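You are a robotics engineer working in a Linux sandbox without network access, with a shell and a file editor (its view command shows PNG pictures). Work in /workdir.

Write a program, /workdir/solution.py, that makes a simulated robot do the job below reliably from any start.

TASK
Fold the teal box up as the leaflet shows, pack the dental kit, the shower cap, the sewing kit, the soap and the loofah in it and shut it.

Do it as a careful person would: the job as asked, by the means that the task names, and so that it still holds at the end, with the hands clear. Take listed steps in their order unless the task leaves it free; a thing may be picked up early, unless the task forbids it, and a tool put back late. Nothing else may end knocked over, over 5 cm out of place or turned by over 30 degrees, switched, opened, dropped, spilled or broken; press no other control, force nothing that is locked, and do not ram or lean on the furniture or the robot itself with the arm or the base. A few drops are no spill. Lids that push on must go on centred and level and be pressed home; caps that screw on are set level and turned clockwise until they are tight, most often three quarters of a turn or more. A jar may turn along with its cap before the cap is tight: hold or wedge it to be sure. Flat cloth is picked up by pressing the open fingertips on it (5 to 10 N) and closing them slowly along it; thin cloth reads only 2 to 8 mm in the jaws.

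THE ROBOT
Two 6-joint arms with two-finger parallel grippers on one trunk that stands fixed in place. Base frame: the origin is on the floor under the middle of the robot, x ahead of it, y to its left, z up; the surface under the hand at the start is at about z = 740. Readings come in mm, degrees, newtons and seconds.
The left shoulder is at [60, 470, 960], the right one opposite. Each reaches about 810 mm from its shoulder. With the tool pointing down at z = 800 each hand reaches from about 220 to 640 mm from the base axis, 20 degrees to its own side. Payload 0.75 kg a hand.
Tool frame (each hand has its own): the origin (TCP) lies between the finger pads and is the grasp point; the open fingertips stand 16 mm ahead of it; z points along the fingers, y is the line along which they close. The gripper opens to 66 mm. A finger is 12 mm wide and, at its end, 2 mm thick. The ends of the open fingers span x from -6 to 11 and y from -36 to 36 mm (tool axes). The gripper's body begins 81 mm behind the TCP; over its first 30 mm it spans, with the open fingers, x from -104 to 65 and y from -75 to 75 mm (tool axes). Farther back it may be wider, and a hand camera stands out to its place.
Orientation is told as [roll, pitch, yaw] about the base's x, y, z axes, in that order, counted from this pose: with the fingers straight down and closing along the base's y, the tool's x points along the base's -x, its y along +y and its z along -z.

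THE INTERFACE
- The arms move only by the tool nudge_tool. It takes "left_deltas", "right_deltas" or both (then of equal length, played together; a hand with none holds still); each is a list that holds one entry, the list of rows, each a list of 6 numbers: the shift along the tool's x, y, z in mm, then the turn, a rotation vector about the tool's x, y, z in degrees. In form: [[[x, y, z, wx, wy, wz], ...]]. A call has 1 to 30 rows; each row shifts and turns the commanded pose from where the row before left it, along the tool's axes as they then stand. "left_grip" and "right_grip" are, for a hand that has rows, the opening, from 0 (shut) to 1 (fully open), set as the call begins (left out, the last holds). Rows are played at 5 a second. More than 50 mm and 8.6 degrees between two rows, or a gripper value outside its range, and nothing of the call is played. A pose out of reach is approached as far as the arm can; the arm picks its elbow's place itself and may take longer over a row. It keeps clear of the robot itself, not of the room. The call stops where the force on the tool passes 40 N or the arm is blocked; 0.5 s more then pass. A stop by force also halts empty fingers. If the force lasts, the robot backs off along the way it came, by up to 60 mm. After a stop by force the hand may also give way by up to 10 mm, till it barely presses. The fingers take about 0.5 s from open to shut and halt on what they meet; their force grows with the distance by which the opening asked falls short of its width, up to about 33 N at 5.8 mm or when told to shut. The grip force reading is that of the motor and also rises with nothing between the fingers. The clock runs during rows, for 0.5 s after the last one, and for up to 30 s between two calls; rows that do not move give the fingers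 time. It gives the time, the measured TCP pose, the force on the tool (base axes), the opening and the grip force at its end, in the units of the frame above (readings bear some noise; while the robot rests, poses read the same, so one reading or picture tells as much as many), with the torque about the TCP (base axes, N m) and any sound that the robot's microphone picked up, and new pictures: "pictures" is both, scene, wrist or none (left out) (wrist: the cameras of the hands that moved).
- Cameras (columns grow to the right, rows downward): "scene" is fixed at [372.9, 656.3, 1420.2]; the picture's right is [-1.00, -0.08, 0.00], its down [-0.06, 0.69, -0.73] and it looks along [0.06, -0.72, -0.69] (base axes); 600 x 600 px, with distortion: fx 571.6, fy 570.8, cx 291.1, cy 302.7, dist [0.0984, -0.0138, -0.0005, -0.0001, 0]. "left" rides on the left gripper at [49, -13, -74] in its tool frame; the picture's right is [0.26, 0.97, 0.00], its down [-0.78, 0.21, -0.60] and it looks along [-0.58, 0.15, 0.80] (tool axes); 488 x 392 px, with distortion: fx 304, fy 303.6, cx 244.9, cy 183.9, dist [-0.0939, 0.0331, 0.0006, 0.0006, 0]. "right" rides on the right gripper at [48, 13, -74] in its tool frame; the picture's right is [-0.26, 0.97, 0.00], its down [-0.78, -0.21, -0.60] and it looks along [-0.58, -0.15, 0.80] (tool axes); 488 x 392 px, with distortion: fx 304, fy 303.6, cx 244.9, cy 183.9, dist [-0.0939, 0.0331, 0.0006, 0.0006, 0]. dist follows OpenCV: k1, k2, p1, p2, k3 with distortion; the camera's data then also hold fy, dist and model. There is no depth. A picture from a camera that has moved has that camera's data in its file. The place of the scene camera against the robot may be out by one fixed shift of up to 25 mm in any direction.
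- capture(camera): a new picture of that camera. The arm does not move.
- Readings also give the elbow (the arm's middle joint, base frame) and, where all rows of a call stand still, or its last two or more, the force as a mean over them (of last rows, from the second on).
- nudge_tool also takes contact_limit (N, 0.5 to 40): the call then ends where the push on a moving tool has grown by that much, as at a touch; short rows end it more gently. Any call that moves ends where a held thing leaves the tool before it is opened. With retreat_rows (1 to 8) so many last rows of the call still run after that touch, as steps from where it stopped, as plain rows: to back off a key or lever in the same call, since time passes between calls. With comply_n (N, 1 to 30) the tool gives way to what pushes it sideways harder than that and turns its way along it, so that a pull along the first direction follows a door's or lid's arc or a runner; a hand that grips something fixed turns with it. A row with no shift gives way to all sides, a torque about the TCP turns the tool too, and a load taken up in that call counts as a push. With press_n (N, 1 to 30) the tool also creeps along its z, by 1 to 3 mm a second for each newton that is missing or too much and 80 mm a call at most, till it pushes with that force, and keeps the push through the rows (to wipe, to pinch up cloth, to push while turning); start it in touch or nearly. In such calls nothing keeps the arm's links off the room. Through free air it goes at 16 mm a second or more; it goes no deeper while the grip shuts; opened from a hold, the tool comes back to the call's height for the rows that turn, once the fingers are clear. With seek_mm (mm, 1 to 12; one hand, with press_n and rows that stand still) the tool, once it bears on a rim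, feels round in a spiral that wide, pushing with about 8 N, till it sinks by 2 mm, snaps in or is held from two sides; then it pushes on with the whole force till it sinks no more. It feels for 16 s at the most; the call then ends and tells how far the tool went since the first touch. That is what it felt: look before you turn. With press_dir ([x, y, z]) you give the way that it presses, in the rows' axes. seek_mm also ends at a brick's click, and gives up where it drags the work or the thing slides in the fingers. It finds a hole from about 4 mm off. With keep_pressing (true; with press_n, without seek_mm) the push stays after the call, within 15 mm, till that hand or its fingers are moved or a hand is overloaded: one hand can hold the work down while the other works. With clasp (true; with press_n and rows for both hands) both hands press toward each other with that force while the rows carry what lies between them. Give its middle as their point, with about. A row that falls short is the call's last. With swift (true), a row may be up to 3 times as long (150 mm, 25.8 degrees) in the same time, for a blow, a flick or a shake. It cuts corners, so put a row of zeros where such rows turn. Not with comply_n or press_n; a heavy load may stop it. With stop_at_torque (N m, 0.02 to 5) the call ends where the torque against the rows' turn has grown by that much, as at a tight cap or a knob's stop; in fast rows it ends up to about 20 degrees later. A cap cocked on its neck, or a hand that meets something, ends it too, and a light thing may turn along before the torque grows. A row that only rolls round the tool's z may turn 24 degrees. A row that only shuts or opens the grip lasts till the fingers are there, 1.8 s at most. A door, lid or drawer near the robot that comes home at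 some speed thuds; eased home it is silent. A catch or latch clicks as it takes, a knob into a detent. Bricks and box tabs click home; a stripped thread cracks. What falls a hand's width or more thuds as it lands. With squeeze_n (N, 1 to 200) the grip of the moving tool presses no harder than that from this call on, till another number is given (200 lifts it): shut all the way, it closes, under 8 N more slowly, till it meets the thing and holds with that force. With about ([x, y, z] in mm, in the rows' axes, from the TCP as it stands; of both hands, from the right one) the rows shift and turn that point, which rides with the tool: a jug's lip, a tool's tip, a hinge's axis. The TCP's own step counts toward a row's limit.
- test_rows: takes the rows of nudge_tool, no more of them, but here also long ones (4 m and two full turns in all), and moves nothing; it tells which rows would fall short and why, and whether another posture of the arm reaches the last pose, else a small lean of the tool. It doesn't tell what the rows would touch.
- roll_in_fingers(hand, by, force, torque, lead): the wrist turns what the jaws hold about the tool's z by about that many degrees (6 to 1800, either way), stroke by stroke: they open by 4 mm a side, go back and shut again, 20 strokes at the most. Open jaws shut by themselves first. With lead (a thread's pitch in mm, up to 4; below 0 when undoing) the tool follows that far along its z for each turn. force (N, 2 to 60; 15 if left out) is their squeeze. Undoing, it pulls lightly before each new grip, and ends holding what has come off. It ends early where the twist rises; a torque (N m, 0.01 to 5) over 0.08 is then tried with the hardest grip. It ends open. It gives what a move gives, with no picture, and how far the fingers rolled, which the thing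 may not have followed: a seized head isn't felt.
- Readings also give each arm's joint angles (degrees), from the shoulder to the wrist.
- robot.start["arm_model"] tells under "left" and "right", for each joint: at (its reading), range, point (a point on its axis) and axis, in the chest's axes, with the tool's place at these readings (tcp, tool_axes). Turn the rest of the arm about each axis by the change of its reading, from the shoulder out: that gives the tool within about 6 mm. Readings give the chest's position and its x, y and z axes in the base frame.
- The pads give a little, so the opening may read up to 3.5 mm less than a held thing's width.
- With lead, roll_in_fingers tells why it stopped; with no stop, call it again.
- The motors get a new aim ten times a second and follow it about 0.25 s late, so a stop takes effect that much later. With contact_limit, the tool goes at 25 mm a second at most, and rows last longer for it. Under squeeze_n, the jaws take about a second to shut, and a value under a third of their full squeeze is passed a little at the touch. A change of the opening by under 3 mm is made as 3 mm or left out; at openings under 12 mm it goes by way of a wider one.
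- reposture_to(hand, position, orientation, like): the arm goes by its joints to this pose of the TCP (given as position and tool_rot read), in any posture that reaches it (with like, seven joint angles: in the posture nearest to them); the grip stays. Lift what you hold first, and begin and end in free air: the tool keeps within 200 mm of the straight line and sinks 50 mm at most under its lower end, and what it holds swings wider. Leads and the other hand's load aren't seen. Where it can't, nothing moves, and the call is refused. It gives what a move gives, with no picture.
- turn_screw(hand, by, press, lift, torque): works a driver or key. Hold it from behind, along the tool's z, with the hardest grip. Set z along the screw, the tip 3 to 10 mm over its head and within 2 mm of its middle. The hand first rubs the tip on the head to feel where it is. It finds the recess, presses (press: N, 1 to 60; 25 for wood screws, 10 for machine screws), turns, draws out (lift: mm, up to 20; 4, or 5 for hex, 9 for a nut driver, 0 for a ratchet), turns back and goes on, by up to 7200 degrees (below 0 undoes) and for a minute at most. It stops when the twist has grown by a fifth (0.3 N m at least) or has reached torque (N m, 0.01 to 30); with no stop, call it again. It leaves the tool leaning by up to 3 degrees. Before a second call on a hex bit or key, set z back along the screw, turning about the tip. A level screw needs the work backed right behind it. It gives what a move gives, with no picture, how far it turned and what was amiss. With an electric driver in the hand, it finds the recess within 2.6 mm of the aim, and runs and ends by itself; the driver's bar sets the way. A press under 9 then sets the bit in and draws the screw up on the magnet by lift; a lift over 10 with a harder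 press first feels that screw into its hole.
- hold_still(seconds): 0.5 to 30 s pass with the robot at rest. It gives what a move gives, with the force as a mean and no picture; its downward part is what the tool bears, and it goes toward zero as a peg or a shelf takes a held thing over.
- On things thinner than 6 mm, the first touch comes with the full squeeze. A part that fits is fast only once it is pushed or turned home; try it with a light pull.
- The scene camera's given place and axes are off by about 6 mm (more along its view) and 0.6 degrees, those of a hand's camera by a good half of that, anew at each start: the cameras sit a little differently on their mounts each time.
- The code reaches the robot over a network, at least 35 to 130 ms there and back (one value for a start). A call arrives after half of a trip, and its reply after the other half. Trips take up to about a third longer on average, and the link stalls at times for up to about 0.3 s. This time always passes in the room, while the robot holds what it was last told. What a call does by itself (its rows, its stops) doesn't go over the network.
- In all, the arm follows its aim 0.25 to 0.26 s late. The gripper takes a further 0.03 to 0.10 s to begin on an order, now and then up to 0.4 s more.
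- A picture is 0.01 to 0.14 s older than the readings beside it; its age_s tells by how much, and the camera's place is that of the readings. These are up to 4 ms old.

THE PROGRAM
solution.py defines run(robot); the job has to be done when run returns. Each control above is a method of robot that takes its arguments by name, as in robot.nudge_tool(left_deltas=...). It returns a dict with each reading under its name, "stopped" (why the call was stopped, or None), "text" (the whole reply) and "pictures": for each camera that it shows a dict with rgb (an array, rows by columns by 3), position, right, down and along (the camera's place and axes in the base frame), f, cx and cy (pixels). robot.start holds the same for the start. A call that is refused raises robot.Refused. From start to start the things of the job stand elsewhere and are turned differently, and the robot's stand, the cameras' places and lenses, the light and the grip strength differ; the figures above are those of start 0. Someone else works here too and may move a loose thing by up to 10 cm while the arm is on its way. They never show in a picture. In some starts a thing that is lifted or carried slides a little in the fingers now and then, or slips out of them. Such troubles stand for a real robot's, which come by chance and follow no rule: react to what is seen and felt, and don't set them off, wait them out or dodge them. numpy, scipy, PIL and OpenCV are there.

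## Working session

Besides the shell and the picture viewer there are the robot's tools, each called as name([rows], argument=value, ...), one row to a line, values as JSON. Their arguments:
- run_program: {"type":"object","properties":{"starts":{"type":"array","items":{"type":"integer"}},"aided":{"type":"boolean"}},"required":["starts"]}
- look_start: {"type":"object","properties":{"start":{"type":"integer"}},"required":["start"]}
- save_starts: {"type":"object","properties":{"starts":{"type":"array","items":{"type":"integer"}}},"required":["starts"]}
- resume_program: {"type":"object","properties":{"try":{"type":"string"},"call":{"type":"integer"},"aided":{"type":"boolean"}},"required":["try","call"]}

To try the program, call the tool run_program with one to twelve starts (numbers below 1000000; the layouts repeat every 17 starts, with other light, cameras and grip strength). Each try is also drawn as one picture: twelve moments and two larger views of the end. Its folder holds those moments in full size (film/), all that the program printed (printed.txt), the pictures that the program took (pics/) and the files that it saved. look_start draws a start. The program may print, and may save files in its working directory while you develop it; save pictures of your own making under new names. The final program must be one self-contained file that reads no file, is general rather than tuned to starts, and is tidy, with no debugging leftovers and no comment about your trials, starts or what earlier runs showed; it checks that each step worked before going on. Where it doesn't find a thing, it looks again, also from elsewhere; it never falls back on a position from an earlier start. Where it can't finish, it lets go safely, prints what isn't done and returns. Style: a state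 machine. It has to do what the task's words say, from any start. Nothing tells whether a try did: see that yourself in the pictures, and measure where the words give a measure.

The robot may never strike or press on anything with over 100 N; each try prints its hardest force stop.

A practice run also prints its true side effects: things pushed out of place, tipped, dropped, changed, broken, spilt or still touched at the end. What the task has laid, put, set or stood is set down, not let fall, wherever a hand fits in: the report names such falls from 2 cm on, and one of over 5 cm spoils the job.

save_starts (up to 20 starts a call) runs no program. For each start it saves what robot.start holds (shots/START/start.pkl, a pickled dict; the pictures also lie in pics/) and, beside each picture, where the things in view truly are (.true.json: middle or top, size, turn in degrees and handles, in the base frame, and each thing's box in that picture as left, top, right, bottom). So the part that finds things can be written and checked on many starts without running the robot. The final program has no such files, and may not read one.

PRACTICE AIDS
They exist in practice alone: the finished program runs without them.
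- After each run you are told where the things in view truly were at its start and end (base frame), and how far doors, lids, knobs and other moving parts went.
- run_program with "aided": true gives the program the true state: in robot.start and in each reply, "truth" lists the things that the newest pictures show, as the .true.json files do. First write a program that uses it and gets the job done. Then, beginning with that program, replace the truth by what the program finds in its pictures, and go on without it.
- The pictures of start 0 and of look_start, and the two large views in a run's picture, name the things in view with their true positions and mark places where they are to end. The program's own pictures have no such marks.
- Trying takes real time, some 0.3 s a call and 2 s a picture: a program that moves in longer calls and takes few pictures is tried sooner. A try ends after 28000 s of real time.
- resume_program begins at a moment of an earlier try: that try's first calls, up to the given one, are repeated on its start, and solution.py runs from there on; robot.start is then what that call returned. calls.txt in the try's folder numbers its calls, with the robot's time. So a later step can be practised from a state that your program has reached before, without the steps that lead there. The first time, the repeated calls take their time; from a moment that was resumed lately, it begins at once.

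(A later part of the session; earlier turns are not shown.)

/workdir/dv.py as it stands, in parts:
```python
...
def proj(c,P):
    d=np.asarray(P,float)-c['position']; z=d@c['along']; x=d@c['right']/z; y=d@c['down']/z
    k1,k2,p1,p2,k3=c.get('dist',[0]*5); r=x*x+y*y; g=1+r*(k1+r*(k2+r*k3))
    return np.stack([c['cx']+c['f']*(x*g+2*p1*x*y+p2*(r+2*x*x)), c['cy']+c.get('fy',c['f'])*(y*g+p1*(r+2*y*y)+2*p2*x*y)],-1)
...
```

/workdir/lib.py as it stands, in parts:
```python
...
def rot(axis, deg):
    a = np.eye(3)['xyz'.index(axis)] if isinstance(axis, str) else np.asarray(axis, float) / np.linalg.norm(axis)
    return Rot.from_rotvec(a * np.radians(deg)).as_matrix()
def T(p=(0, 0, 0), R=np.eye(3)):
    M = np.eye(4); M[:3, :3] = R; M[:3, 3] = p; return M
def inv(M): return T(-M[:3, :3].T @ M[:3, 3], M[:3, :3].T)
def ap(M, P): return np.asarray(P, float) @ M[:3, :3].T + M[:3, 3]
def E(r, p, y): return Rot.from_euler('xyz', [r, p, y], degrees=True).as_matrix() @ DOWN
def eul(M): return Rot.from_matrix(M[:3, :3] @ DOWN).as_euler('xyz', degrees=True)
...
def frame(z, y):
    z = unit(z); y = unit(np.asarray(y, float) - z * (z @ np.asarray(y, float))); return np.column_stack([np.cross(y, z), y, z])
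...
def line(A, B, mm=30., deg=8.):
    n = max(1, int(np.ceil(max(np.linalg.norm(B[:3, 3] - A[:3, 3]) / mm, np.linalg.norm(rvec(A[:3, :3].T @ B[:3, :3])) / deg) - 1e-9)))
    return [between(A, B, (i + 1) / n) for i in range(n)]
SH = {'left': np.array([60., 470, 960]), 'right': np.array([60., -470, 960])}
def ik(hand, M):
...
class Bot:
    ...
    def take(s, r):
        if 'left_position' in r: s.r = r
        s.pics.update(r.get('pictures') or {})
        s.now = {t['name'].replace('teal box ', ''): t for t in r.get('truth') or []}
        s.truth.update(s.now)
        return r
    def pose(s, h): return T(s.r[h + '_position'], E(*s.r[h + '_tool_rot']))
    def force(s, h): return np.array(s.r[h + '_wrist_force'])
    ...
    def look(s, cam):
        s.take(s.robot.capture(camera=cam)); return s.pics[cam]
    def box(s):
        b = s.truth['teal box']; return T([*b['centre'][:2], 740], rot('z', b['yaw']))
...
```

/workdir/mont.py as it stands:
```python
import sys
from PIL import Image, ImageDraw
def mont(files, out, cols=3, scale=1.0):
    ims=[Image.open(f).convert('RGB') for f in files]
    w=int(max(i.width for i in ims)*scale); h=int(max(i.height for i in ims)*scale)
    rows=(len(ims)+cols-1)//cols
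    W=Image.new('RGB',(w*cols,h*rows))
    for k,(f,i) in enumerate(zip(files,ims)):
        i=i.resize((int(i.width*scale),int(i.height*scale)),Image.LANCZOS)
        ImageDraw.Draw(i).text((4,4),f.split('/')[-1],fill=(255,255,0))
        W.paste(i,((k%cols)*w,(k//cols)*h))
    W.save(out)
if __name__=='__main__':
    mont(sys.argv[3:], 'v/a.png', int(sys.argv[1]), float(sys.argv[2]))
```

View /workdir/v/a.png

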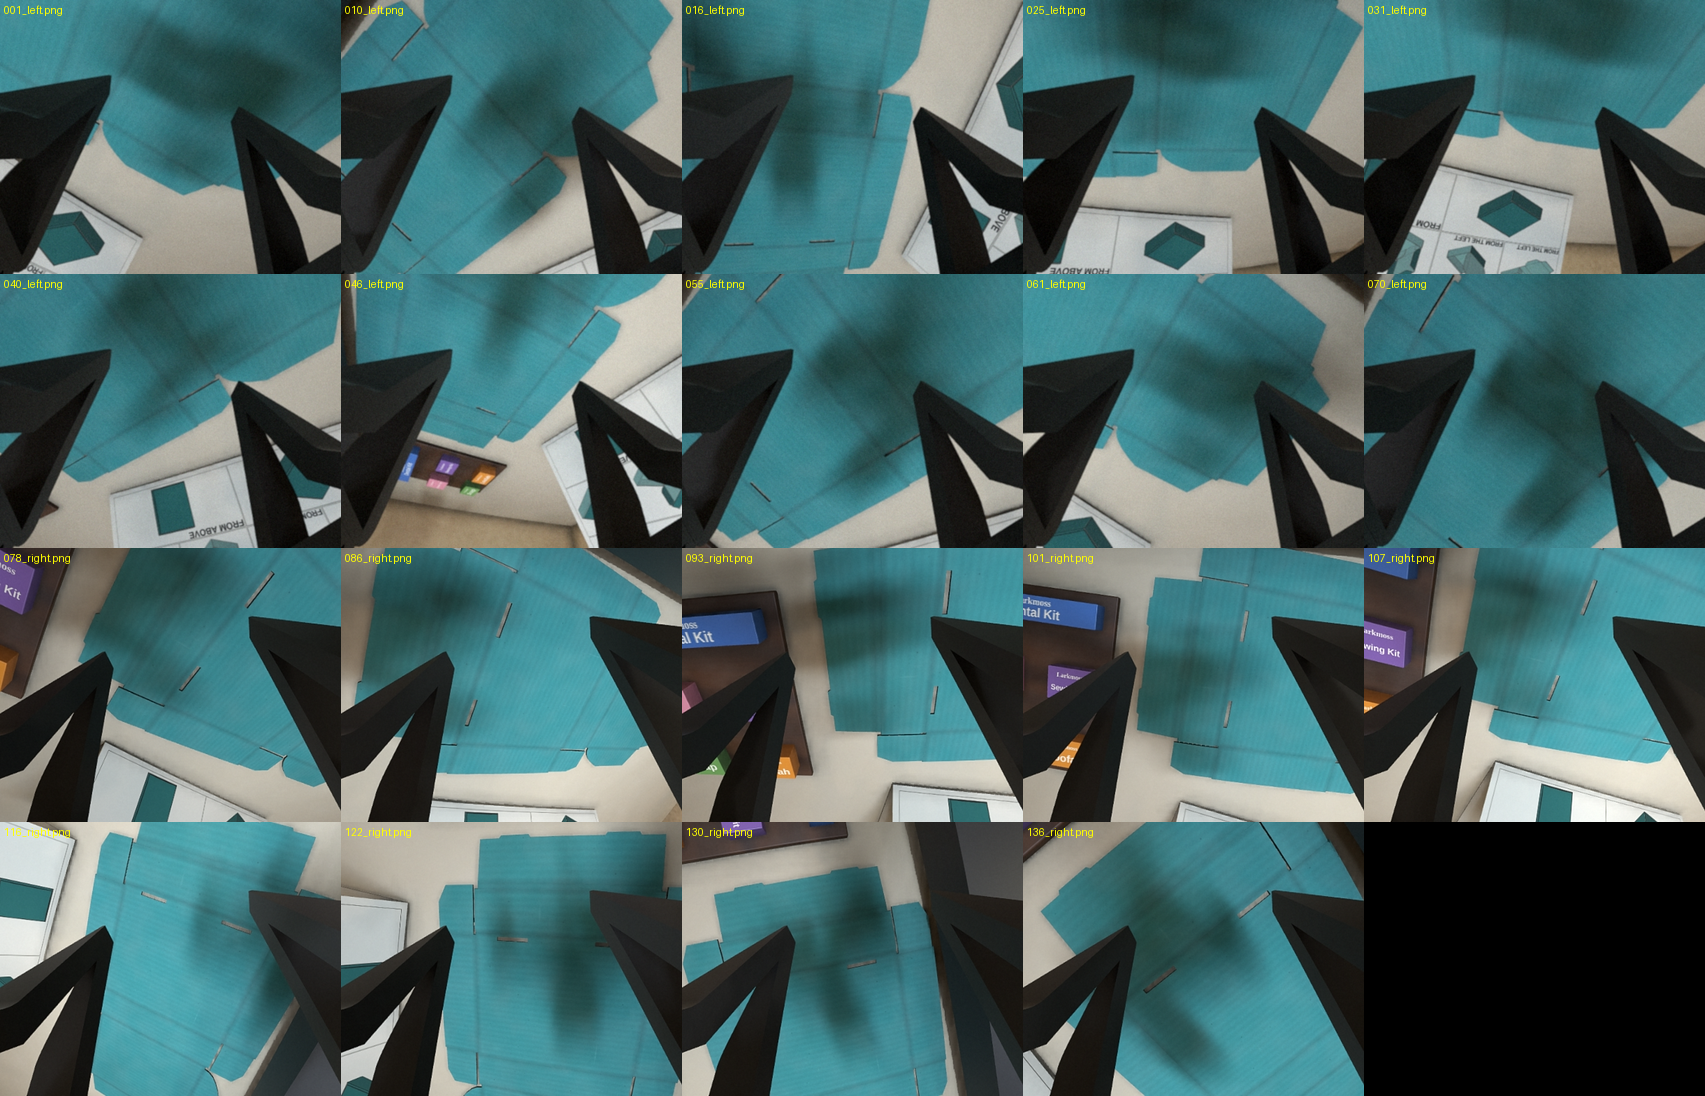

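```bash
cd /workdir; cat > an2.py <<'EOF'
from lib import *
from dv import proj
import pickle
from scipy.optimize import least_squares
from scipy.ndimage import map_coordinates
np.set_printoptions(precision=2)
# right half of outline, counter-clockwise (inside on left)
half=[(0,-194.5),(40,-194.5),(41,-197.5),(72,-197.5),(73,-194.5),(96.5,-194.5),(98.5,-144.4),(98.5,-137.6),(101.5,-137.6),(101.5,-86.5),(104.5,-83),(104.5,-143),(141,-143),(151,-122),(151,-83),(153,-83),(153,83),(151,83),(151,122),(141,143),(104.5,143),(104.5,83),(101.5,86.5),(101.5,137.6),(98,137.6),(98,143),(105,144),(118,156),(131,172),(141,190),(141,275),(98,292),(98,301),(92,301),(80,344),(0,344)]
slot=[(38,-82.5),(38,-77.5),(74,-77.5),(74,-82.5),(38,-82.5)]
def samples(step=3):
    P=[];N=[];I=[]
    k=0
    for poly in (half,slot):
        for a,b in zip(poly[:-1],poly[1:]):
            a=np.array(a,float);b=np.array(b,float);L=np.linalg.norm(b-a);t=(b-a)/L
            if L>6:
              for s in np.arange(2.5,L-2.4,step):
                for m in (1,-1):
                    P.append([m*(a+t*s)[0],(a+t*s)[1],3]);N.append([m*t[1],-t[0],0]);I.append((k,s/L))
            k+=1
    return np.array(P),np.array(N),np.array(I)
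P,N,I=samples()
def camT(c): return T(c['position'],Rot.from_matrix(np.column_stack([c['right'],c['down'],c['along']])).as_matrix())
def setT(c,M): return dict(c,position=M[:3,3],right=M[:3,0],down=M[:3,1],along=M[:3,2])
def X(x): return T(x[:3],Rot.from_rotvec(np.radians(x[3:6])).as_matrix())
def search(c,W,Nw,rng):
    im=c['rgb'].astype(float); f=cv2.GaussianBlur(im[...,1]-im[...,0],(0,0),.6); br=im.mean(2)
    u=proj(c,W); tg=np.cross([0,0,1.],Nw); t=proj(c,W+tg*.5)-u; t/=np.linalg.norm(t,axis=1)[:,None]; n=np.c_[t[:,1],-t[:,0]]
    n*=np.sign(((proj(c,W+Nw*.5)-u)*n).sum(1))[:,None]
    s=np.arange(-rng-4,rng+4.1,.5); U=u[:,None]+s[None,:,None]*n[:,None]
    ok=(U[...,0].min(1)>1)&(U[...,0].max(1)<im.shape[1]-2)&(U[...,1].min(1)>1)&(U[...,1].max(1)<im.shape[0]-2)&((W-c['position'])@c['along']>30)
    v=map_coordinates(f,[U[...,1],U[...,0]],order=1); b=map_coordinates(br,[U[...,1],U[...,0]],order=1)
    g=v[:,:-4]-v[:,4:]; g=g[:,6:-6]; k=np.clip(g.argmax(1),1,g.shape[1]-2); r=np.arange(len(k))
    a0,a1,a2=g[r,k-1],g[r,k],g[r,k+1]; off=s[k+8]+.5*np.clip((a0-a2)/(2*(a0-2*a1+a2)-1e-9),-1,1)
    ok&=(a1>15)&(b[r,k+16]>60)&(v[r,k+2]>25)
    return ok,u+off[:,None]*n,n
def fit(c,B,pose):
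    C=camT(c); x=np.zeros(6); W=ap(B,P); Nw=N@B[:3,:3].T
    cam=lambda x:setT(c,pose@X(x)@inv(pose)@C)
    for rng in (30,20,12,8,5,3,3):
        ok,u,n=search(cam(x),W,Nw,rng)
        if ok.sum()<30: return None
        res=lambda x:np.r_[((proj(cam(x),W[ok])-u[ok])*n[ok]).sum(1),x[:3]/10,x[3:]/5]
        r=least_squares(res,x,loss='soft_l1' if rng>6 else 'cauchy',f_scale=.7); x=r.x
    cov=np.linalg.inv(r.jac.T@r.jac)
    return x,ok,u,n,cam(x),np.median(abs(r.fun)),np.sqrt(np.diag(cov))
if __name__=='__main__':
  out=[]
  for s in (0,7):
    log=pickle.load(open(f'runs/005_start{s}/log.pkl','rb'))
    for l in log:
        if l['pic'] is None: continue
        o=fit(l['pic'],l['box'],l['pose'])
        if o is None: continue
        out.append((s,l,o))
        if len(out)%3==0: print(s,l['h'][0],o[0],o[1].sum(),'%.2f'%o[5],o[6][[0,2,3]],ik(l['h'],l['pose'])[0].round())
  pickle.dump(out,open('fit2.pkl','wb'))
EOF
time python3 an2.py
```

```text
0 l [ 4.54 -0.61 -2.26 -1.92 -0.15 -1.57] 263 0.36 [0.38 0.29 0.13] [-42.  40.  66.  -4. 100.  22.]
0 l [ 4.81 -3.45  0.76 -1.99 -2.27 -1.28] 194 0.34 [1.14 0.75 0.15] [-40.  18. 101. -19.  71. -26.]
0 l [ 5.38 -1.43 -2.15 -0.77 -2.35 -0.  ] 166 0.18 [1.63 0.65 0.27] [-53.  21. 100.   3.  65. -41.]
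0 l [ 9.63 -4.33  7.5  -3.83 -3.    0.05] 219 0.21 [1.2  1.58 0.43] [-46.  17.  95.   0.  70.  10.]
0 l [ 6.85 -4.54 -2.75 -2.88 -0.95 -0.79] 207 0.25 [1.19 3.12 0.4 ] [-46.  26.  86.  -5.  74.  10.]
0 l [ 5.26 -0.68 -3.61 -1.98  0.58 -0.81] 318 0.22 [0.23 0.29 0.1 ] [-48.  30.  84.  -5.  79.  37.]
0 l [ 5.31 -0.68 -2.39 -2.17 -0.09 -1.03] 218 0.20 [0.7  0.37 0.14] [-45.  37.  76. -10.  86.  21.]
0 l [ 5.55 -2.02 -4.15 -2.04  0.51 -0.32] 270 0.21 [0.38 0.18 0.17] [-43.  26.  94.  -3.  62.  43.]
0 l [ 3.34 -0.11 -3.4  -1.63  0.13 -1.45] 70 0.10 [1.12 0.62 0.28] [-50.  49.  61.  -4.  98.  22.]
0 r [ 6.08 -5.15  1.03  0.12  1.28 -0.14] 301 0.28 [0.55 0.37 0.27] [ 50.  21. 100.   5.  60.   5.]
0 r [ 0.75 -6.91 -2.36 -0.95  1.74 -0.41] 372 0.29 [0.37 0.37 0.1 ] [ 49.  19. 104.  27.  57.   0.]
0 r [ 3.76 -7.97  0.6   0.68  1.22 -0.72] 209 0.25 [1.08 0.38 0.25] [ 53.  20. 103.   8.  63.  43.]
0 r [ 0.36 -8.1  -2.68 -0.24  2.12 -0.92] 322 0.35 [0.87 0.74 0.16] [48. 29. 81. 17. 89. 26.]
0 r [ 3.88 -6.61  0.08  0.02  1.46 -0.58] 256 0.23 [0.91 0.45 0.24] [51. 20. 96.  9. 68. 20.]
0 r [ 9.58 -3.34  6.79 -1.67  0.7  -0.89] 307 0.24 [0.31 0.27 0.13] [ 72.  24.  87. -28.  77. -34.]
0 r [ 7.94 -2.69  5.15 -1.14  0.86 -0.75] 284 0.41 [0.33 0.41 0.17] [ 62.  37.  69. -22.  91. -34.]
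0 r [ 8.96 -7.51  1.18 -2.23  0.6  -1.39] 273 0.34 [0.46 0.54 0.23] [ 59.  37.  68.  -3. 104. -32.]
0 r [ 4.24 -4.09  0.98 -0.14  1.6  -0.18] 134 0.33 [0.38 0.44 0.4 ] [ 52.  47.  62.   6.  96. -12.]
7 l [-5.66  8.07 16.49 -2.4  -0.96  4.72] 125 0.28 [1.66 5.54 1.31] [-41.  19. 109. -11.  50. -45.]
7 l [-0.39  6.54  8.73 -2.09  0.92  4.37] 211 0.30 [1.06 1.9  0.24] [-39.  17. 102. -22.  70. -26.]
7 l [6.03 2.05 7.77 0.98 2.28 3.72] 193 0.24 [0.6  0.81 0.12] [-54.  32.  80.  20.  79.  41.]
7 l [3.58 7.22 8.02 0.13 2.12 4.26] 260 0.17 [0.44 0.35 0.14] [-45.  17. 100.  -3.  64.  13.]
7 l [-2.02 12.6  16.2  -2.03 -0.49  5.17] 150 0.19 [2.57 4.64 1.3 ] [-50.  18. 108.   6.  49. -41.]
7 l [6.76 3.54 7.72 0.96 1.73 4.01] 289 0.24 [0.37 0.26 0.1 ] [-48.  28.  84.  -5.  78.  37.]
7 l [6.4  3.72 8.42 0.77 1.81 4.08] 242 0.16 [0.63 0.34 0.17] [-51.  19.  91.  -1.  62.  29.]
7 l [5.11 2.4  8.22 1.32 1.62 4.17] 293 0.22 [0.17 0.22 0.09] [-41.  26.  94.  -5.  64.  45.]
7 l [-2.92  6.02  8.13 -2.44  0.57  4.27] 223 0.29 [0.48 0.68 0.11] [-38.  13. 109. -20.  65. -43.]
7 r [ 4.73 -2.91  1.04 -1.59  1.91  0.76] 345 0.27 [0.17 0.51 0.11] [52. 24. 98.  1. 63.  3.]
7 r [ 3.24 -2.69  0.49 -1.53  1.79  0.75] 321 0.25 [0.23 0.64 0.12] [ 49.  21. 100.   6.  63.   4.]
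7 r [11.67 -4.24  2.15 -5.98 -2.33 -1.16] 120 0.24 [1.51 1.62 0.84] [ 62.  29.  92.  -8.  79. -42.]
7 r [ 1.99 -3.05 -1.79 -0.36  2.41  1.01] 232 0.20 [0.22 0.91 0.22] [ 56.  17. 106.   7.  61.  44.]
7 r [ 2.11 -4.01  0.05 -1.14  2.44  0.99] 219 0.20 [0.21 0.55 0.17] [ 50.  23. 103.   1.  55.  22.]
7 r [ 2.07 -3.18 -0.6  -1.09  2.23  0.75] 309 0.23 [0.29 0.78 0.15] [ 53.  18. 100.   4.  66.  23.]
7 r [ 0.79 -5.05 -2.55 -0.88  4.31  0.29] 69 0.11 [1.31 5.47 2.54] [54. 34. 88.  5. 83. 51.]
7 r [ 5.1  -0.92  4.24 -2.73  0.94 -0.29] 148 0.18 [0.61 0.56 0.33] [ 62.  44.  57. -22.  99. -35.]
7 r [-0.46 -5.42  2.02 -0.09  2.26  0.85] 228 0.25 [0.4  0.56 0.25] [ 61.  16. 100. -10.  58.  49.]
7 r [ 1.88  1.53  1.42 -1.2   2.5   0.8 ] 131 0.22 [0.87 0.59 0.34] [ 54.  46.  63.   5.  95. -15.]
real	0m11.237s
user	0m10.696s
sys	0m0.475s
```

```bash
cd /workdir; cat >> lib.py <<'EOF'
def chain(hand, q):
    """Joint frames and tool pose."""
    R1 = rot('z', q[0]); R2 = R1 @ rot('y', q[1] + 11.3); R3 = R1 @ rot('y', q[1] + q[2])
    R4 = R3 @ rot('z', q[3]); R5 = R4 @ rot('y', q[4]); R6 = R5 @ rot('z', q[5])
    s = SH[hand]; e = s + 305.9 * R2[:, 2]; w = e + 300 * R3[:, 2]
    return np.array([s, s, e, w, w, w]), np.array([R1[:, 2], R1[:, 1], R1[:, 1], R3[:, 2], R4[:, 1], R5[:, 2]]), T(w + 199.7 * R6[:, 2], R6)
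def fk(hand, q): return chain(hand, q)[2]
def jac(hand, q):
    P, A, M = chain(hand, q); return np.vstack([np.cross(A, M[:3, 3] - P).T * np.pi / 180, A.T])
def grav(hand, q):
    P, A, M = chain(hand, q); w = P[3]; e = P[2]; s = P[0]
    masses = [((s + e) / 2, .8, 2), ((e + w) / 2, .7, 3), (w + 80 * M[:3, 2] - 6 * M[:3, 0], .8, 6)]
    return np.array([sum(m * np.cross(c - P[j], [0, 0, -9.81e-3]) @ A[j] for c, m, n in masses if j < n) for j in range(6)])
EOF
cat > an3.py <<'EOF'
from an2 import *
out=pickle.load(open('fit2.pkl','rb'))
logs={s:pickle.load(open(f'runs/005_start{s}/log.pkl','rb')) for s in (0,7)}
def play(s,h):
    L=[l for l in logs[s] if l['h']==h]; q=np.array([ik(h,l['pose'])[0] for l in L]); b=np.zeros(6); o={}
    for k in range(len(L)):
        d=q[k]-q[k-1] if k else 0*q[0]
        b=np.clip(b+d/.3,-1,1); o[tuple(L[k]['pose'][:3,3])]=b.copy()
    return o
segres={}
for s in (0,7):
  for h in SH:
    pl=play(s,h)
    D=[(l,o,ik(h,l['pose'])[0]) for s_,l,o in out if s_==s and l['h']==h]
    G=[grav(h,q) for _,_,q in D]; Bk=[pl[tuple(l['pose'][:3,3])] for l,_,_ in D]
    def model(x,k):
        l,o,q=D[k]; dq=x[:6]+x[6:12]*G[k]+x[12:18]*Bk[k]
        true=fk(h,q+dq)@inv(fk(h,q))@l['pose']
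        return true,setT(l['pic'],true@X(x[18:24])@inv(l['pose'])@camT(l['pic'])), l['box']@X([x[24],x[25],0,0,0,x[26]])
    for name,sg in (('off',[2]*6+[1e-3]*12),('off+flex',[2]*6+[0,.1,.3,2,2,2]+[1e-3]*6),('all',[2]*6+[0,.1,.3,2,2,2]+[.5]*6)):
        sig=np.maximum(1e-3,np.r_[sg,2,2,2,.3,.3,.3,.3,.3,.3]); x=np.zeros(27)
        obs=[o[1:4] for _,o,_ in D]
        for it in range(2):
            def res(x):
                r=[]
                for k in range(len(D)):
                    _,c,B=model(x,k); ok,u,n=obs[k]; r.append(((proj(c,ap(B,P[ok]))-u[ok])*n[ok]).sum(1)*.2)
                return np.r_[np.concatenate(r),x/sig]
            r=least_squares(res,x,loss='soft_l1',f_scale=.15,x_scale=sig,max_nfev=12); x=r.x
            obs=[search(model(x,k)[1],ap(model(x,k)[2],P),N@model(x,k)[2][:3,:3].T,6) for k in range(len(D))]
        print(s,h,name,'med %.2f 90%% %.2f'%tuple(np.percentile(abs(r.fun[:-27])*5,[50,90])),x[:6],x[6:12] if name!='off' else '',x[12:18] if name=='all' else '',x[18:24],x[24:])
    for k in range(len(D)):
        _,c,B=model(x,k); ok,u,n=obs[k]; W=ap(B,P[ok]); Nw=N[ok]@B[:3,:3].T
        e=((u[ok]-proj(c,W))*n[ok]).sum(1)/((proj(c,W+Nw)-proj(c,W))*n[ok]).sum(1)
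        for i,v in zip(I[ok],e): segres.setdefault(int(i[0]),[]).append((i[1],v))
segs=[(a,b) for poly in (half,slot) for a,b in zip(poly[:-1],poly[1:])]
for k,v in sorted(segres.items()):
    v=np.array(v); print(segs[k],len(v),'%.1f %.1f'%(np.median(v[v[:,0]<=np.median(v[:,0]),1]),np.median(v[v[:,0]>=np.median(v[:,0]),1])))
EOF
time python3 an3.py
```

```text
0 left off med 0.43 90% 1.38 [-0.67  0.24 -0.15  1.76 -0.87 -1.34]   [ 5.59 -2.78 -5.3  -0.2   0.06 -0.01] [ 0.06 -1.27 -0.56]
0 left off+flex med 0.43 90% 1.36 [-0.57 -0.54  0.15  1.71 -1.03 -1.31] [-0.    0.07  0.04  0.03  0.26  0.06]  [ 5.57 -2.61 -4.8  -0.2   0.14 -0.01] [ 0.01 -0.01 -0.45]
0 left all med 0.39 90% 1.31 [-0.59 -0.71  0.15  1.7  -1.01 -1.36] [-0.    0.09  0.04  0.06  0.36  0.09] [ 0.02 -0.02 -0.01 -0.   -0.    0.02] [ 5.63 -2.52 -4.64 -0.2   0.14 -0.01] [ 0.01 -0.   -0.42]
0 right off med 0.54 90% 1.37 [-1.06 -0.11  0.23  0.91  1.5  -1.01]   [ 1.7  -2.63  2.54  0.08 -0.25 -0.01] [-0.04 -2.15 -0.99]
0 right off+flex med 0.54 90% 1.34 [-1.16 -0.56  1.09  0.96  1.51 -1.05] [-0.    0.04 -0.23  0.42  0.17  0.23]  [ 1.58 -2.73  2.94  0.05 -0.15 -0.01] [-0.04 -3.19 -1.07]
0 right all med 0.53 90% 1.30 [-1.17 -0.59  1.17  0.95  1.49 -1.07] [ 0.    0.04 -0.23  0.26  0.11  0.56] [-0.   -0.02 -0.01 -0.03 -0.02 -0.03] [ 1.59 -2.73  2.86  0.04 -0.16 -0.01] [-0.04 -3.47 -1.08]
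7 left off med 0.30 90% 1.20 [ 0.76  0.1  -0.13  0.6   2.52  3.44]   [-1.45  0.13  8.87 -0.07 -0.56  0.01] [-0.04  4.35  1.25]
7 left off+flex med 0.30 90% 1.20 [ 0.51  1.04 -0.85  0.66  2.69  3.49] [-0.   -0.06 -0.02 -0.54  0.22 -0.01]  [-1.66  0.3   7.86 -0.04 -0.49  0.01] [-0.04  0.71  0.93]
7 left all med 0.29 90% 1.18 [ 0.5   1.03 -1.08  0.61  2.72  3.49] [-0.   -0.05  0.03 -0.59  0.25 -0.07] [-0.01 -0.02  0.   -0.02  0.   -0.03] [-1.64  0.38  7.84 -0.07 -0.48  0.01] [-0.04  0.26  0.93]
7 right off med 0.43 90% 1.24 [-0.82 -0.19  0.28  1.03  0.94 -0.54]   [-0.39  0.44  2.8  -0.47  0.48 -0.01] [-0. -0.  0.]
7 right off+flex med 0.39 90% 1.12 [-0.84 -0.01  0.9   1.14  1.1  -0.55] [ 0.    0.01 -0.27 -0.28 -0.46  2.72]  [ 0.04  0.37  1.03 -0.45  0.41 -0.01] [-0.44 -0.2  -0.04]
7 right all med 0.38 90% 1.03 [-0.81  0.1   0.9   1.14  1.13 -0.52] [ 0.    0.01 -0.27 -0.61 -0.51  0.8 ] [ 0.   -0.01 -0.03 -0.04 -0.02  0.01] [ 0.28  0.39  0.52 -0.48  0.34 -0.01] [-0.83 -0.19 -0.04]
((0, -194.5), (40, -194.5)) 1493 -0.3 -0.3
((41, -197.5), (72, -197.5)) 975 -0.3 -0.3
((73, -194.5), (96.5, -194.5)) 725 -0.3 -0.3
((96.5, -194.5), (98.5, -144.4)) 1665 -0.4 0.1
((98.5, -144.4), (98.5, -137.6)) 99 0.2 0.2
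((101.5, -137.6), (101.5, -86.5)) 822 1.0 0.9
((104.5, -83), (104.5, -143)) 1085 -1.0 -1.1
((104.5, -143), (141, -143)) 1086 0.6 0.6
((141, -143), (151, -122)) 532 0.2 0.4
((151, -122), (151, -83)) 943 -0.1 -0.1
((153, -83), (153, 83)) 4281 -0.1 -0.1
((151, 83), (151, 122)) 757 -0.1 -0.0
((151, 122), (141, 143)) 413 -0.1 -0.3
((141, 143), (104.5, 143)) 751 -0.8 -0.7
((104.5, 143), (104.5, 83)) 1574 -0.8 -0.8
((101.5, 86.5), (101.5, 137.6)) 1097 -0.1 -0.0
((98, 143), (105, 144)) 79 -2.3 -2.3
((105, 144), (118, 156)) 354 -1.1 -0.2
((118, 156), (131, 172)) 352 -0.0 -0.2
((131, 172), (141, 190)) 297 -1.0 -1.2
((141, 190), (141, 275)) 962 -0.7 -0.7
((141, 275), (98, 292)) 359 2.3 2.3
((98, 292), (98, 301)) 41 -0.1 -0.2
((92, 301), (80, 344)) 259 0.4 0.5
((80, 344), (0, 344)) 276 -0.2 -0.0
((38, -77.5), (74, -77.5)) 1378 0.2 0.2
((74, -82.5), (38, -82.5)) 1366 -0.2 -0.2
real	0m47.399s
user	1m5.039s
sys	0m0.289s
```

```bash
cd /workdir
cat >> lib.py <<'EOF'

DEAD = np.array([.18, .73, .43, .2, .22, .2])
def wrap(a): return (a + 180) % 360 - 180
class Bot2(Bot):
    """Paths are true tool poses; friction and offsets are compensated."""
    def __init__(s, robot, offs, state=None):
        Bot.__init__(s, robot)
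        s.offs = {h: np.array(offs[h], float) for h in SH}
        s.lag = {h: np.zeros(6) for h in SH}; s.sgn = {h: np.zeros(6) for h in SH}
        s.aim = {h: s.true(h) for h in SH}; s.n = 0
        if state: s.cmd, s.lag, s.sgn, s.aim, s.truth = state
    def state(s): return s.cmd, s.lag, s.sgn, s.aim, s.truth
    def q(s, h): return ik(h, s.pose(h))[0]
    def true(s, h): return fk(h, s.q(h) + s.offs[h])
    def anchor(s, h, M):
        M = fk(h, ik(h, M)[0] - s.offs[h])
        s.take(s.robot.reposture_to(hand=h, position=[float(v) for v in M[:3, 3]], orientation=[float(v) for v in eul(M)]))
        s.cmd[h] = M; s.aim[h] = s.true(h)
    def run(s, paths, grip=None, free=False, **kw):
        out = {}
        for h, path in paths.items():
            q0 = ik(h, s.aim[h])[0]; out[h] = []; last = s.cmd[h]
            for M in path:
                q, d = ik(h, M)
                if d > 603: print('   reach', h, d)
                s.sgn[h] = np.clip(s.sgn[h] + wrap(q - q0) / .1, -1, 1); q0 = q
                C = fk(h, q - s.offs[h] + s.lag[h] + DEAD * s.sgn[h])
                out[h] += line(last, C, 49, 8.5); last = C
            s.aim[h] = path[-1]
        r = s.play(out, grip, **kw)
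        for h in paths:
            if r['stopped']: s.aim[h] = s.true(h)
            elif free: s.lag[h] += .6 * wrap(ik(h, s.aim[h])[0] - s.q(h) - s.offs[h]) * (abs(s.sgn[h]) > .9)
        return r
    def to(s, h, *goals, mm=25., deg=6., grip=None, **kw):
        path = [s.aim[h]]
        for G in goals: path += line(path[-1], G, mm, deg)
        return s.run({h: path[1:]}, None if grip is None else {h: grip}, **kw)
    def show(s, tag, h, F=np.eye(4)):
        r = s.r; snd = [l for l in r['text'].split('\n') if 'sound' in l or 'heard' in l]
        b = s.now.get('teal box'); M = s.true(h); w = r[h + '_gripper_width']
        tips = ap(inv(F) @ M, [[0, -w / 2, 16], [0, w / 2, 16]])
        print(tag, h[0], 'tips', *tips, 'err', (M[:3, 3] - s.aim[h][:3, 3]) @ F[:3, :3], 'F', s.force(h) @ F[:3, :3], 'g', w, r[h + '_gripper_force'],
              b and (b['centre'], b['yaw'], b['tilt']), {''.join(w[0] for w in k.split()): t['now'] for k, t in s.now.items() if abs(t.get('now', 0)) > .5}, *snd)
OFFS = {0: {'left': [-.67, .24, -.15, 1.76, -.87, -1.34], 'right': [-1.06, -.11, .23, .91, 1.5, -1.01]},
        7: {'left': [.76, .1, -.13, .6, 2.52, 3.44], 'right': [-.82, -.19, .28, 1.03, .94, -.54]}}
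def quiet():
    sys.stdout = open('out.txt', 'w', buffering=1)
EOF
cat > solution.py <<'EOF'
import sys; sys.path.insert(0, '/workdir')
from lib import *
def run(robot):
    quiet()
    b = Bot2(robot, OFFS[7]); B = b.box()
    # frame of the left side: origin on hinge at table level, x outward, z up
    F = B @ T([-101.5, 0, 0], rot('z', 180))
    def tool(u, w, lean, width, v=0):
        """inner fingertip at (u, w); lean>0 raises the outer finger"""
        R = rot('y', -lean) @ frame([0, 0, -1], [1, 0, 0])
        M = T([u, v, w], R) @ T([0, width / 2, -16])
        return F @ M
    b.anchor('right', T([330, -330, 950], E(0, 0, 30)))
    b.anchor('left', T([330, 200, 950], E(0, 0, -40)))
    b.to('right', T([330, -130, 860], rot('z', 100) @ E(0, -25, 0)), free=True)
    b.to('left', tool(-10, 60, 0, 66), free=True); b.show('', 'left', F)
    b.to('left', tool(-10, 30, 0, 66), mm=8, free=True); b.show('', 'left', F)
    b.to('left', tool(-10, 12, 0, 66), mm=4, free=True, pictures='wrist'); b.show('', 'left', F)
    for w in (8, 4, 0, -4):
        b.to('left', tool(-10, w, -2.6, 66), mm=2); b.show('down', 'left', F)
    b.look('left'); b.look('right')
    for wd in (62, 58, 54):
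        b.to('left', tool(-10, -4, -2.6, max(wd, 61)), grip=wd / 66); b.show('close', 'left', F)
    for lean in (3, 8, 15, 25):
        b.to('left', tool(-10, -4, lean, 61), deg=2); b.show('lean', 'left', F)
    b.look('left'); b.look('right'); b.show('', 'left', F)
    b.to('left', tool(-10, -4, 25, 66), grip=1); b.show('open', 'left', F)
    b.to('left', tool(-10, 60, 25, 66), mm=10); b.show('up', 'left', F)
    b.look('left'); b.show('', 'left', F)
EOF
```

```text
(no output)
```

run_program(starts=[7], aided=true)

```text
start 7: the program ran to its end; ended at 31 s after 24 calls; force stops 0; side effects: none; picture: runs/006_start7/film.png
truly, at the start (base frame, mm): teal box middle [379.0, 50.0, 741.0], turned 11.0 degrees; dental kit middle [334.0, -379.0, 758.0], turned 101.0 degrees; teal box inside top [379.0, 52.0, 743.0], turned 11.0 degrees; shower cap middle [424.0, -411.0, 758.0], turned 101.0 degrees; sewing kit middle [406.0, -317.0, 756.0], turned 101.0 degrees; soap middle [510.0, -395.0, 757.0], turned 101.0 degrees; loofah middle [492.0, -300.0, 759.0], turned 101.0 degrees; teal box left front ear middle [277.0, -85.0, 741.0], turned to -0.0 degrees (shut 90.0, open 0.0); teal box left side middle [255.0, 25.0, 741.0], turned to 0.0 degrees (shut 90.0, open 0.0); teal box front wall middle [402.0, -60.0, 741.0], turned to -0.0 degrees (shut 90.0, open 0.0); teal box wall top middle [407.0, -88.0, 741.0], turned to -0.0 degrees (shut 90.0, open 0.0); teal box inner wall middle [413.0, -116.0, 741.0], turned to -0.0 degrees (shut 90.0, open 0.0); teal box left back ear middle [233.0, 135.0, 741.0], turned to 0.0 degrees (shut 90.0, open 0.0); teal box back wall middle [357.0, 160.0, 741.0], turned to -0.0 degrees (shut 90.0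, open 0.0); teal box right front ear middle [526.0, -35.0, 741.0], turned to -0.0 degrees (shut 90.0, open 0.0); teal box right side middle [504.0, 75.0, 741.0], turned to 0.0 degrees (shut 90.0, open 0.0)
truly, at the end (base frame, mm): teal box middle [379.0, 50.0, 741.0], turned 11.0 degrees; dental kit middle [334.0, -379.0, 758.0], turned 101.0 degrees; teal box inside top [379.0, 52.0, 743.0], turned 11.0 degrees; shower cap middle [424.0, -411.0, 758.0], turned 101.0 degrees; sewing kit middle [406.0, -317.0, 756.0], turned 101.0 degrees; soap middle [510.0, -395.0, 757.0], turned 101.0 degrees; loofah middle [492.0, -300.0, 759.0], turned 101.0 degrees; teal box left side middle [255.0, 25.0, 741.0], turned to 0.0 degrees (shut 90.0, open 0.0); teal box left front ear middle [277.0, -85.0, 741.0], turned to -0.0 degrees (shut 90.0, open 0.0); teal box inner wall middle [413.0, -116.0, 741.0], turned to -0.0 degrees (shut 90.0, open 0.0); teal box wall top middle [407.0, -88.0, 741.0], turned to -0.0 degrees (shut 90.0, open 0.0); teal box front wall middle [402.0, -60.0, 741.0], turned to -0.0 degrees (shut 90.0, open 0.0); teal box left back ear middle [233.0, 135.0, 741.0], turned to 0.0 degrees (shut 90.0, open 0.0); teal box back wall middle [357.0, 160.0, 741.0], turned to -0.0 degrees (shut 90.0, open 0.0); teal box left lid wing middle [221.0, 245.0, 741.0], turned to 0.0 degrees (shut 90.0, open 0.0); teal box right front ear middle [526.0, -35.0, 741.0], turned to -0.0 degrees (shut 90.0, open 0.0)
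truly, parts that move: teal box left front ear turns from 90 (shut) to 0 (open) degrees: -0 at the start, -0 to -0 on the way, -0 at the end; teal box left side turns from 90 (shut) to 0 (open) degrees: 0 at the start, 0 to 0 on the way, 0 at the end; teal box front wall turns from 90 (shut) to 0 (open) degrees: -0 at the start, -0 to -0 on the way, -0 at the end; teal box wall top turns from 90 (shut) to 0 (open) degrees: -0 at the start, -0 to -0 on the way, -0 at the end; teal box inner wall turns from 90 (shut) to 0 (open) degrees: -0 at the start, -0 to -0 on the way, -0 at the end; teal box left back ear turns from 90 (shut) to 0 (open) degrees: 0 at the start, 0 to 0 on the way, 0 at the end; teal box back wall turns from 90 (shut) to 0 (open) degrees: -0 at the start, -0 to -0 on the way, -0 at the end; teal box right front ear turns from 90 (shut) to 0 (open) degrees: -0 at the start, -0 to -0 on the way, -0 at the end
```

```bash
cd /workdir; R=$(ls -d runs/* | tail -1); cat $R/out.txt; python3 mont.py 3 1.1 $(ls $R/pics/*t.png | sed -n '3,$p')
```

```text
 l tips [-8.2 -5.7 49. ] [57.8 -5.8 49.3] err [  1.8  -5.4 -10.9] F [ 2.8 -8.7  0.1] g 66.0 0.1 ([379.0, 50.0, 741.0], 11.0, 0) {}
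 l tips [-8.9 -1.7 25.5] [57.1 -1.9 25.4] err [ 1.1 -1.7 -4.5] F [-1.6  1.9  2.1] g 66.0 0.1 ([379.0, 50.0, 741.0], 11.0, 0) {}
 l tips [-8.6 -3.2  8.7] [57.4 -3.4  8.8] err [ 1.4 -3.1 -3.3] F [ 1.3 -4.1  1.9] g 66.0 0.1 ([379.0, 50.0, 741.0], 11.0, 0) {}
down l tips [-10.8   1.    8.3] [55.2  1.2  6.1] err [-1.   1.   0.7] F [-0.7  3.3  2.1] g 66.0 0.0 ([379.0, 50.0, 741.0], 11.0, 0) {}
down l tips [-10.8   1.    8.2] [55.1  1.2  5.9] err [-1.   1.   4.6] F [-1.6  2.4  1.9] g 66.0 0.1 ([379.0, 50.0, 741.0], 11.0, 0) {}
down l tips [-10.8   1.    8.2] [55.1  1.2  5.9] err [-1.   1.   8.6] F [-1.4  2.8  2.2] g 66.0 0.0 ([379.0, 50.0, 741.0], 11.0, 0) {}
down l tips [-10.8   0.9   8.2] [55.1  1.1  5.9] err [-1.   0.9 12.6] F [-1.3  2.9  2.8] g 66.0 0.1 ([379.0, 50.0, 741.0], 11.0, 0) {}
close l tips [-11.3  -0.5   7.6] [50.7 -0.4  5.4] err [-1.4 -0.4 11.9] F [ 2.3 -7.6  1.9] g 62.0 0.0 ([379.0, 50.0, 741.0], 11.0, 0) {}
close l tips [-10.    0.4   8.2] [47.9  0.4  6.2] err [-1.7  0.4 12.6] F [ 1.7 -8.9  1.2] g 58.0 0.1 ([379.0, 50.0, 741.0], 11.0, 0) {}
close l tips [-8.2  0.3  8.1] [45.7  0.4  6.3] err [-1.9  0.3 12.6] F [ 1.7 -7.   2.4] g 54.0 0.1 ([379.0, 50.0, 741.0], 11.0, 0) {}
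lean l tips [-8.4 -0.3  8.1] [45.5 -0.  11.6] err [-2.1 -0.2 12.3] F [ 2.4 -7.8  2.4] g 54.0 0.1 ([379.0, 50.0, 741.0], 11.0, 0) {}
lean l tips [-8.7  0.3  8.7] [44.7  0.6 16.8] err [-2.3  0.4 12.5] F [ 2.8 -8.4  1.7] g 54.0 0.2 ([379.0, 50.0, 741.0], 11.0, 0) {}
lean l tips [-9.2  0.3  8.9] [42.9  0.4 23.3] err [-2.7  0.3 12.2] F [ 3.7 -8.   2.1] g 54.0 0.1 ([379.0, 50.0, 741.0], 11.0, 0) {}
lean l tips [-8.4  0.3 10. ] [40.4  0.4 33.3] err [-1.8  0.2 12.7] F [ 3.4 -8.5  1.6] g 54.0 0.1 ([379.0, 50.0, 741.0], 11.0, 0) {}
 l tips [-8.4  0.3 10. ] [40.4  0.4 33.3] err [-1.8  0.2 12.7] F [ 3.4 -8.5  1.6] g 54.0 0.1 ([379.0, 50.0, 741.0], 11.0, 0) {}
open l tips [-13.2   0.3   7.9] [46.2  0.3 36.6] err [-3.7  0.2 12.2] F [-2.8  6.4 -4.1] g 66.0 0.1 ([379.0, 50.0, 741.0], 11.0, 0) {}
up l tips [-12.2  -0.7  69.7] [47.3 -0.4 98.4] err [-2.6 -0.6 10. ] F [ 0.5  0.3 -3.9] g 66.0 0.1 ([379.0, 50.0, 741.0], 11.0, 0) {}
 l tips [-12.2  -0.7  69.7] [47.3 -0.4 98.4] err [-2.6 -0.6 10. ] F [ 0.5  0.3 -3.9] g 66.0 0.1 ([379.0, 50.0, 741.0], 11.0, 0) {}
```

View /workdir/v/a.png

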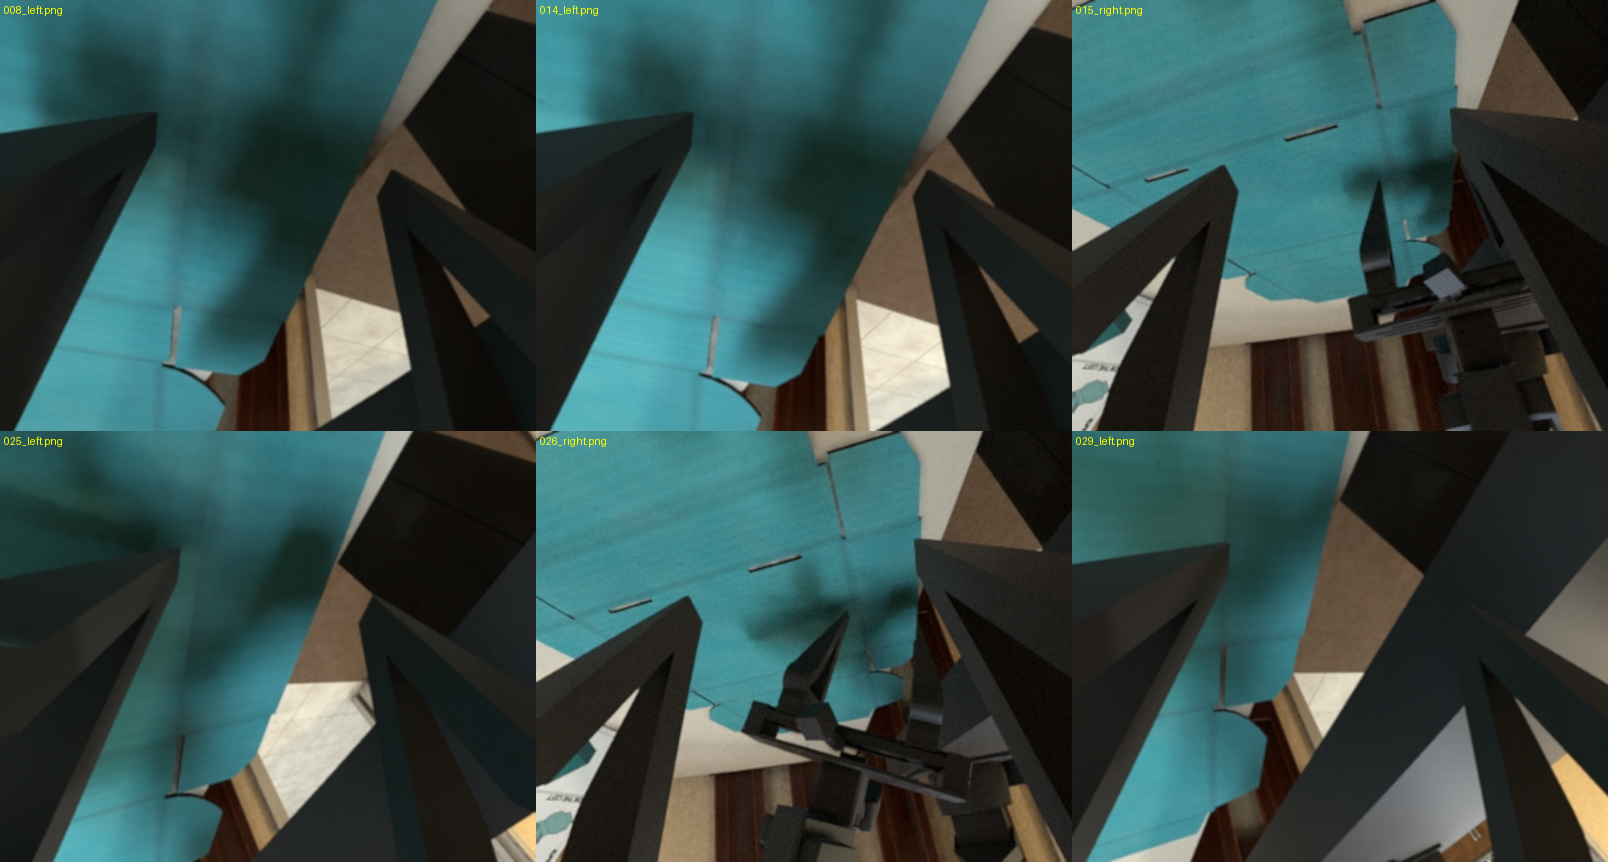

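```bash
cd /workdir; grep -v -e right_ -e chest -e elbow runs/003_start0/printed.txt | cut -c1-250 | sed -n '90,95p'; cat runs/006_start7/calls.txt | tr '\n' ';'; python3 - <<'EOF'
s=open('/workdir/lib.py').read()
s=s.replace("        if 'left_position' in r: s.r = r\n","""        if 'left_position' in r: s.r = r
        odd = [l for l in r['text'].split('\\n') if not l.startswith(('left_', 'right_', 'time', 'chest', 'pictures', 'truth')) and 'joints allow' not in l]
        if odd: print('   >>', ' | '.join(odd)[:300])
""")
open('/workdir/lib.py','w').write(s)
s=open('/workdir/solution.py').read()
s=s.replace("b.show('down', 'left', F)","b.show('down', 'left', F); print(b.r['left_joint angles'], ik('left', b.cmd['left'])[0], b.cmd['left'][:3,3], b.r['left_position'], b.r['left_wrist_torque'])").replace("(8, 4, 0, -4)","(8, 4, 0, -4, -8, -12, -20)")
s=s[:s.index("    b.look('left'); b.look('right')")]
open('/workdir/solution.py','w').write(s)
EOF
```

```text
left_gripper_force: 0.1
left_joint angles: [5.9, 10.7, 0.0, 140.3, 31.4, 69.7, -9.9]
left hand out of reach, approached as far as the arm can: row 13 (row 13: the arm would meet the robot's body; short by 15.0 mm and 1.0 degrees)
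left joints allow a turn about the tool's z of: [120.0, 0.0]
[{'name': 'teal box left lid wing', 'centre': [230.0, 233.0, 741.0], 'handles': [[216.0, 246.0, 741.0]], 'moves': 'turns', 'axis': [0.07, 1.0, 0.0], 'pivot': [249.0, 229.0, 741.0], 'now': 0.0, 'shut_open': [90.0, 0.0]}, {'name': 'teal box lid flap', 
[{'name': 'teal box', 'centre': [330.0, 3.0, 741.0], 'size': [203.0, 173.0, 3.0], 'yaw': -4.0, 'tilt': 0, 'foot_top_z': [740.0, 743.0]}, {'name': 'dental kit', 'centre': [268.0, -315.0, 758.0], 'size': [150.0, 28.0, 20.0], 'yaw': 85.0, 'tilt': 0, 'fo
1 1.1 s reposture_to;2 3.1 s reposture_to;3 6.3 s nudge_tool;4 11.7 s nudge_tool;5 13.0 s nudge_tool;6 14.6 s nudge_tool;7 15.7 s nudge_tool;8 16.7 s nudge_tool;9 17.6 s nudge_tool;10 18.6 s nudge_tool;11 18.6 s capture;12 18.7 s capture;13 20.0 s nudge_tool;14 21.2 s nudge_tool;15 22.0 s nudge_tool;16 23.2 s nudge_tool;17 24.4 s nudge_tool;18 25.8 s nudge_tool;19 27.6 s nudge_tool;20 27.6 s capture;21 27.7 s capture;22 28.9 s nudge_tool;23 30.9 s nudge_tool;24 30.9 s capture;
```

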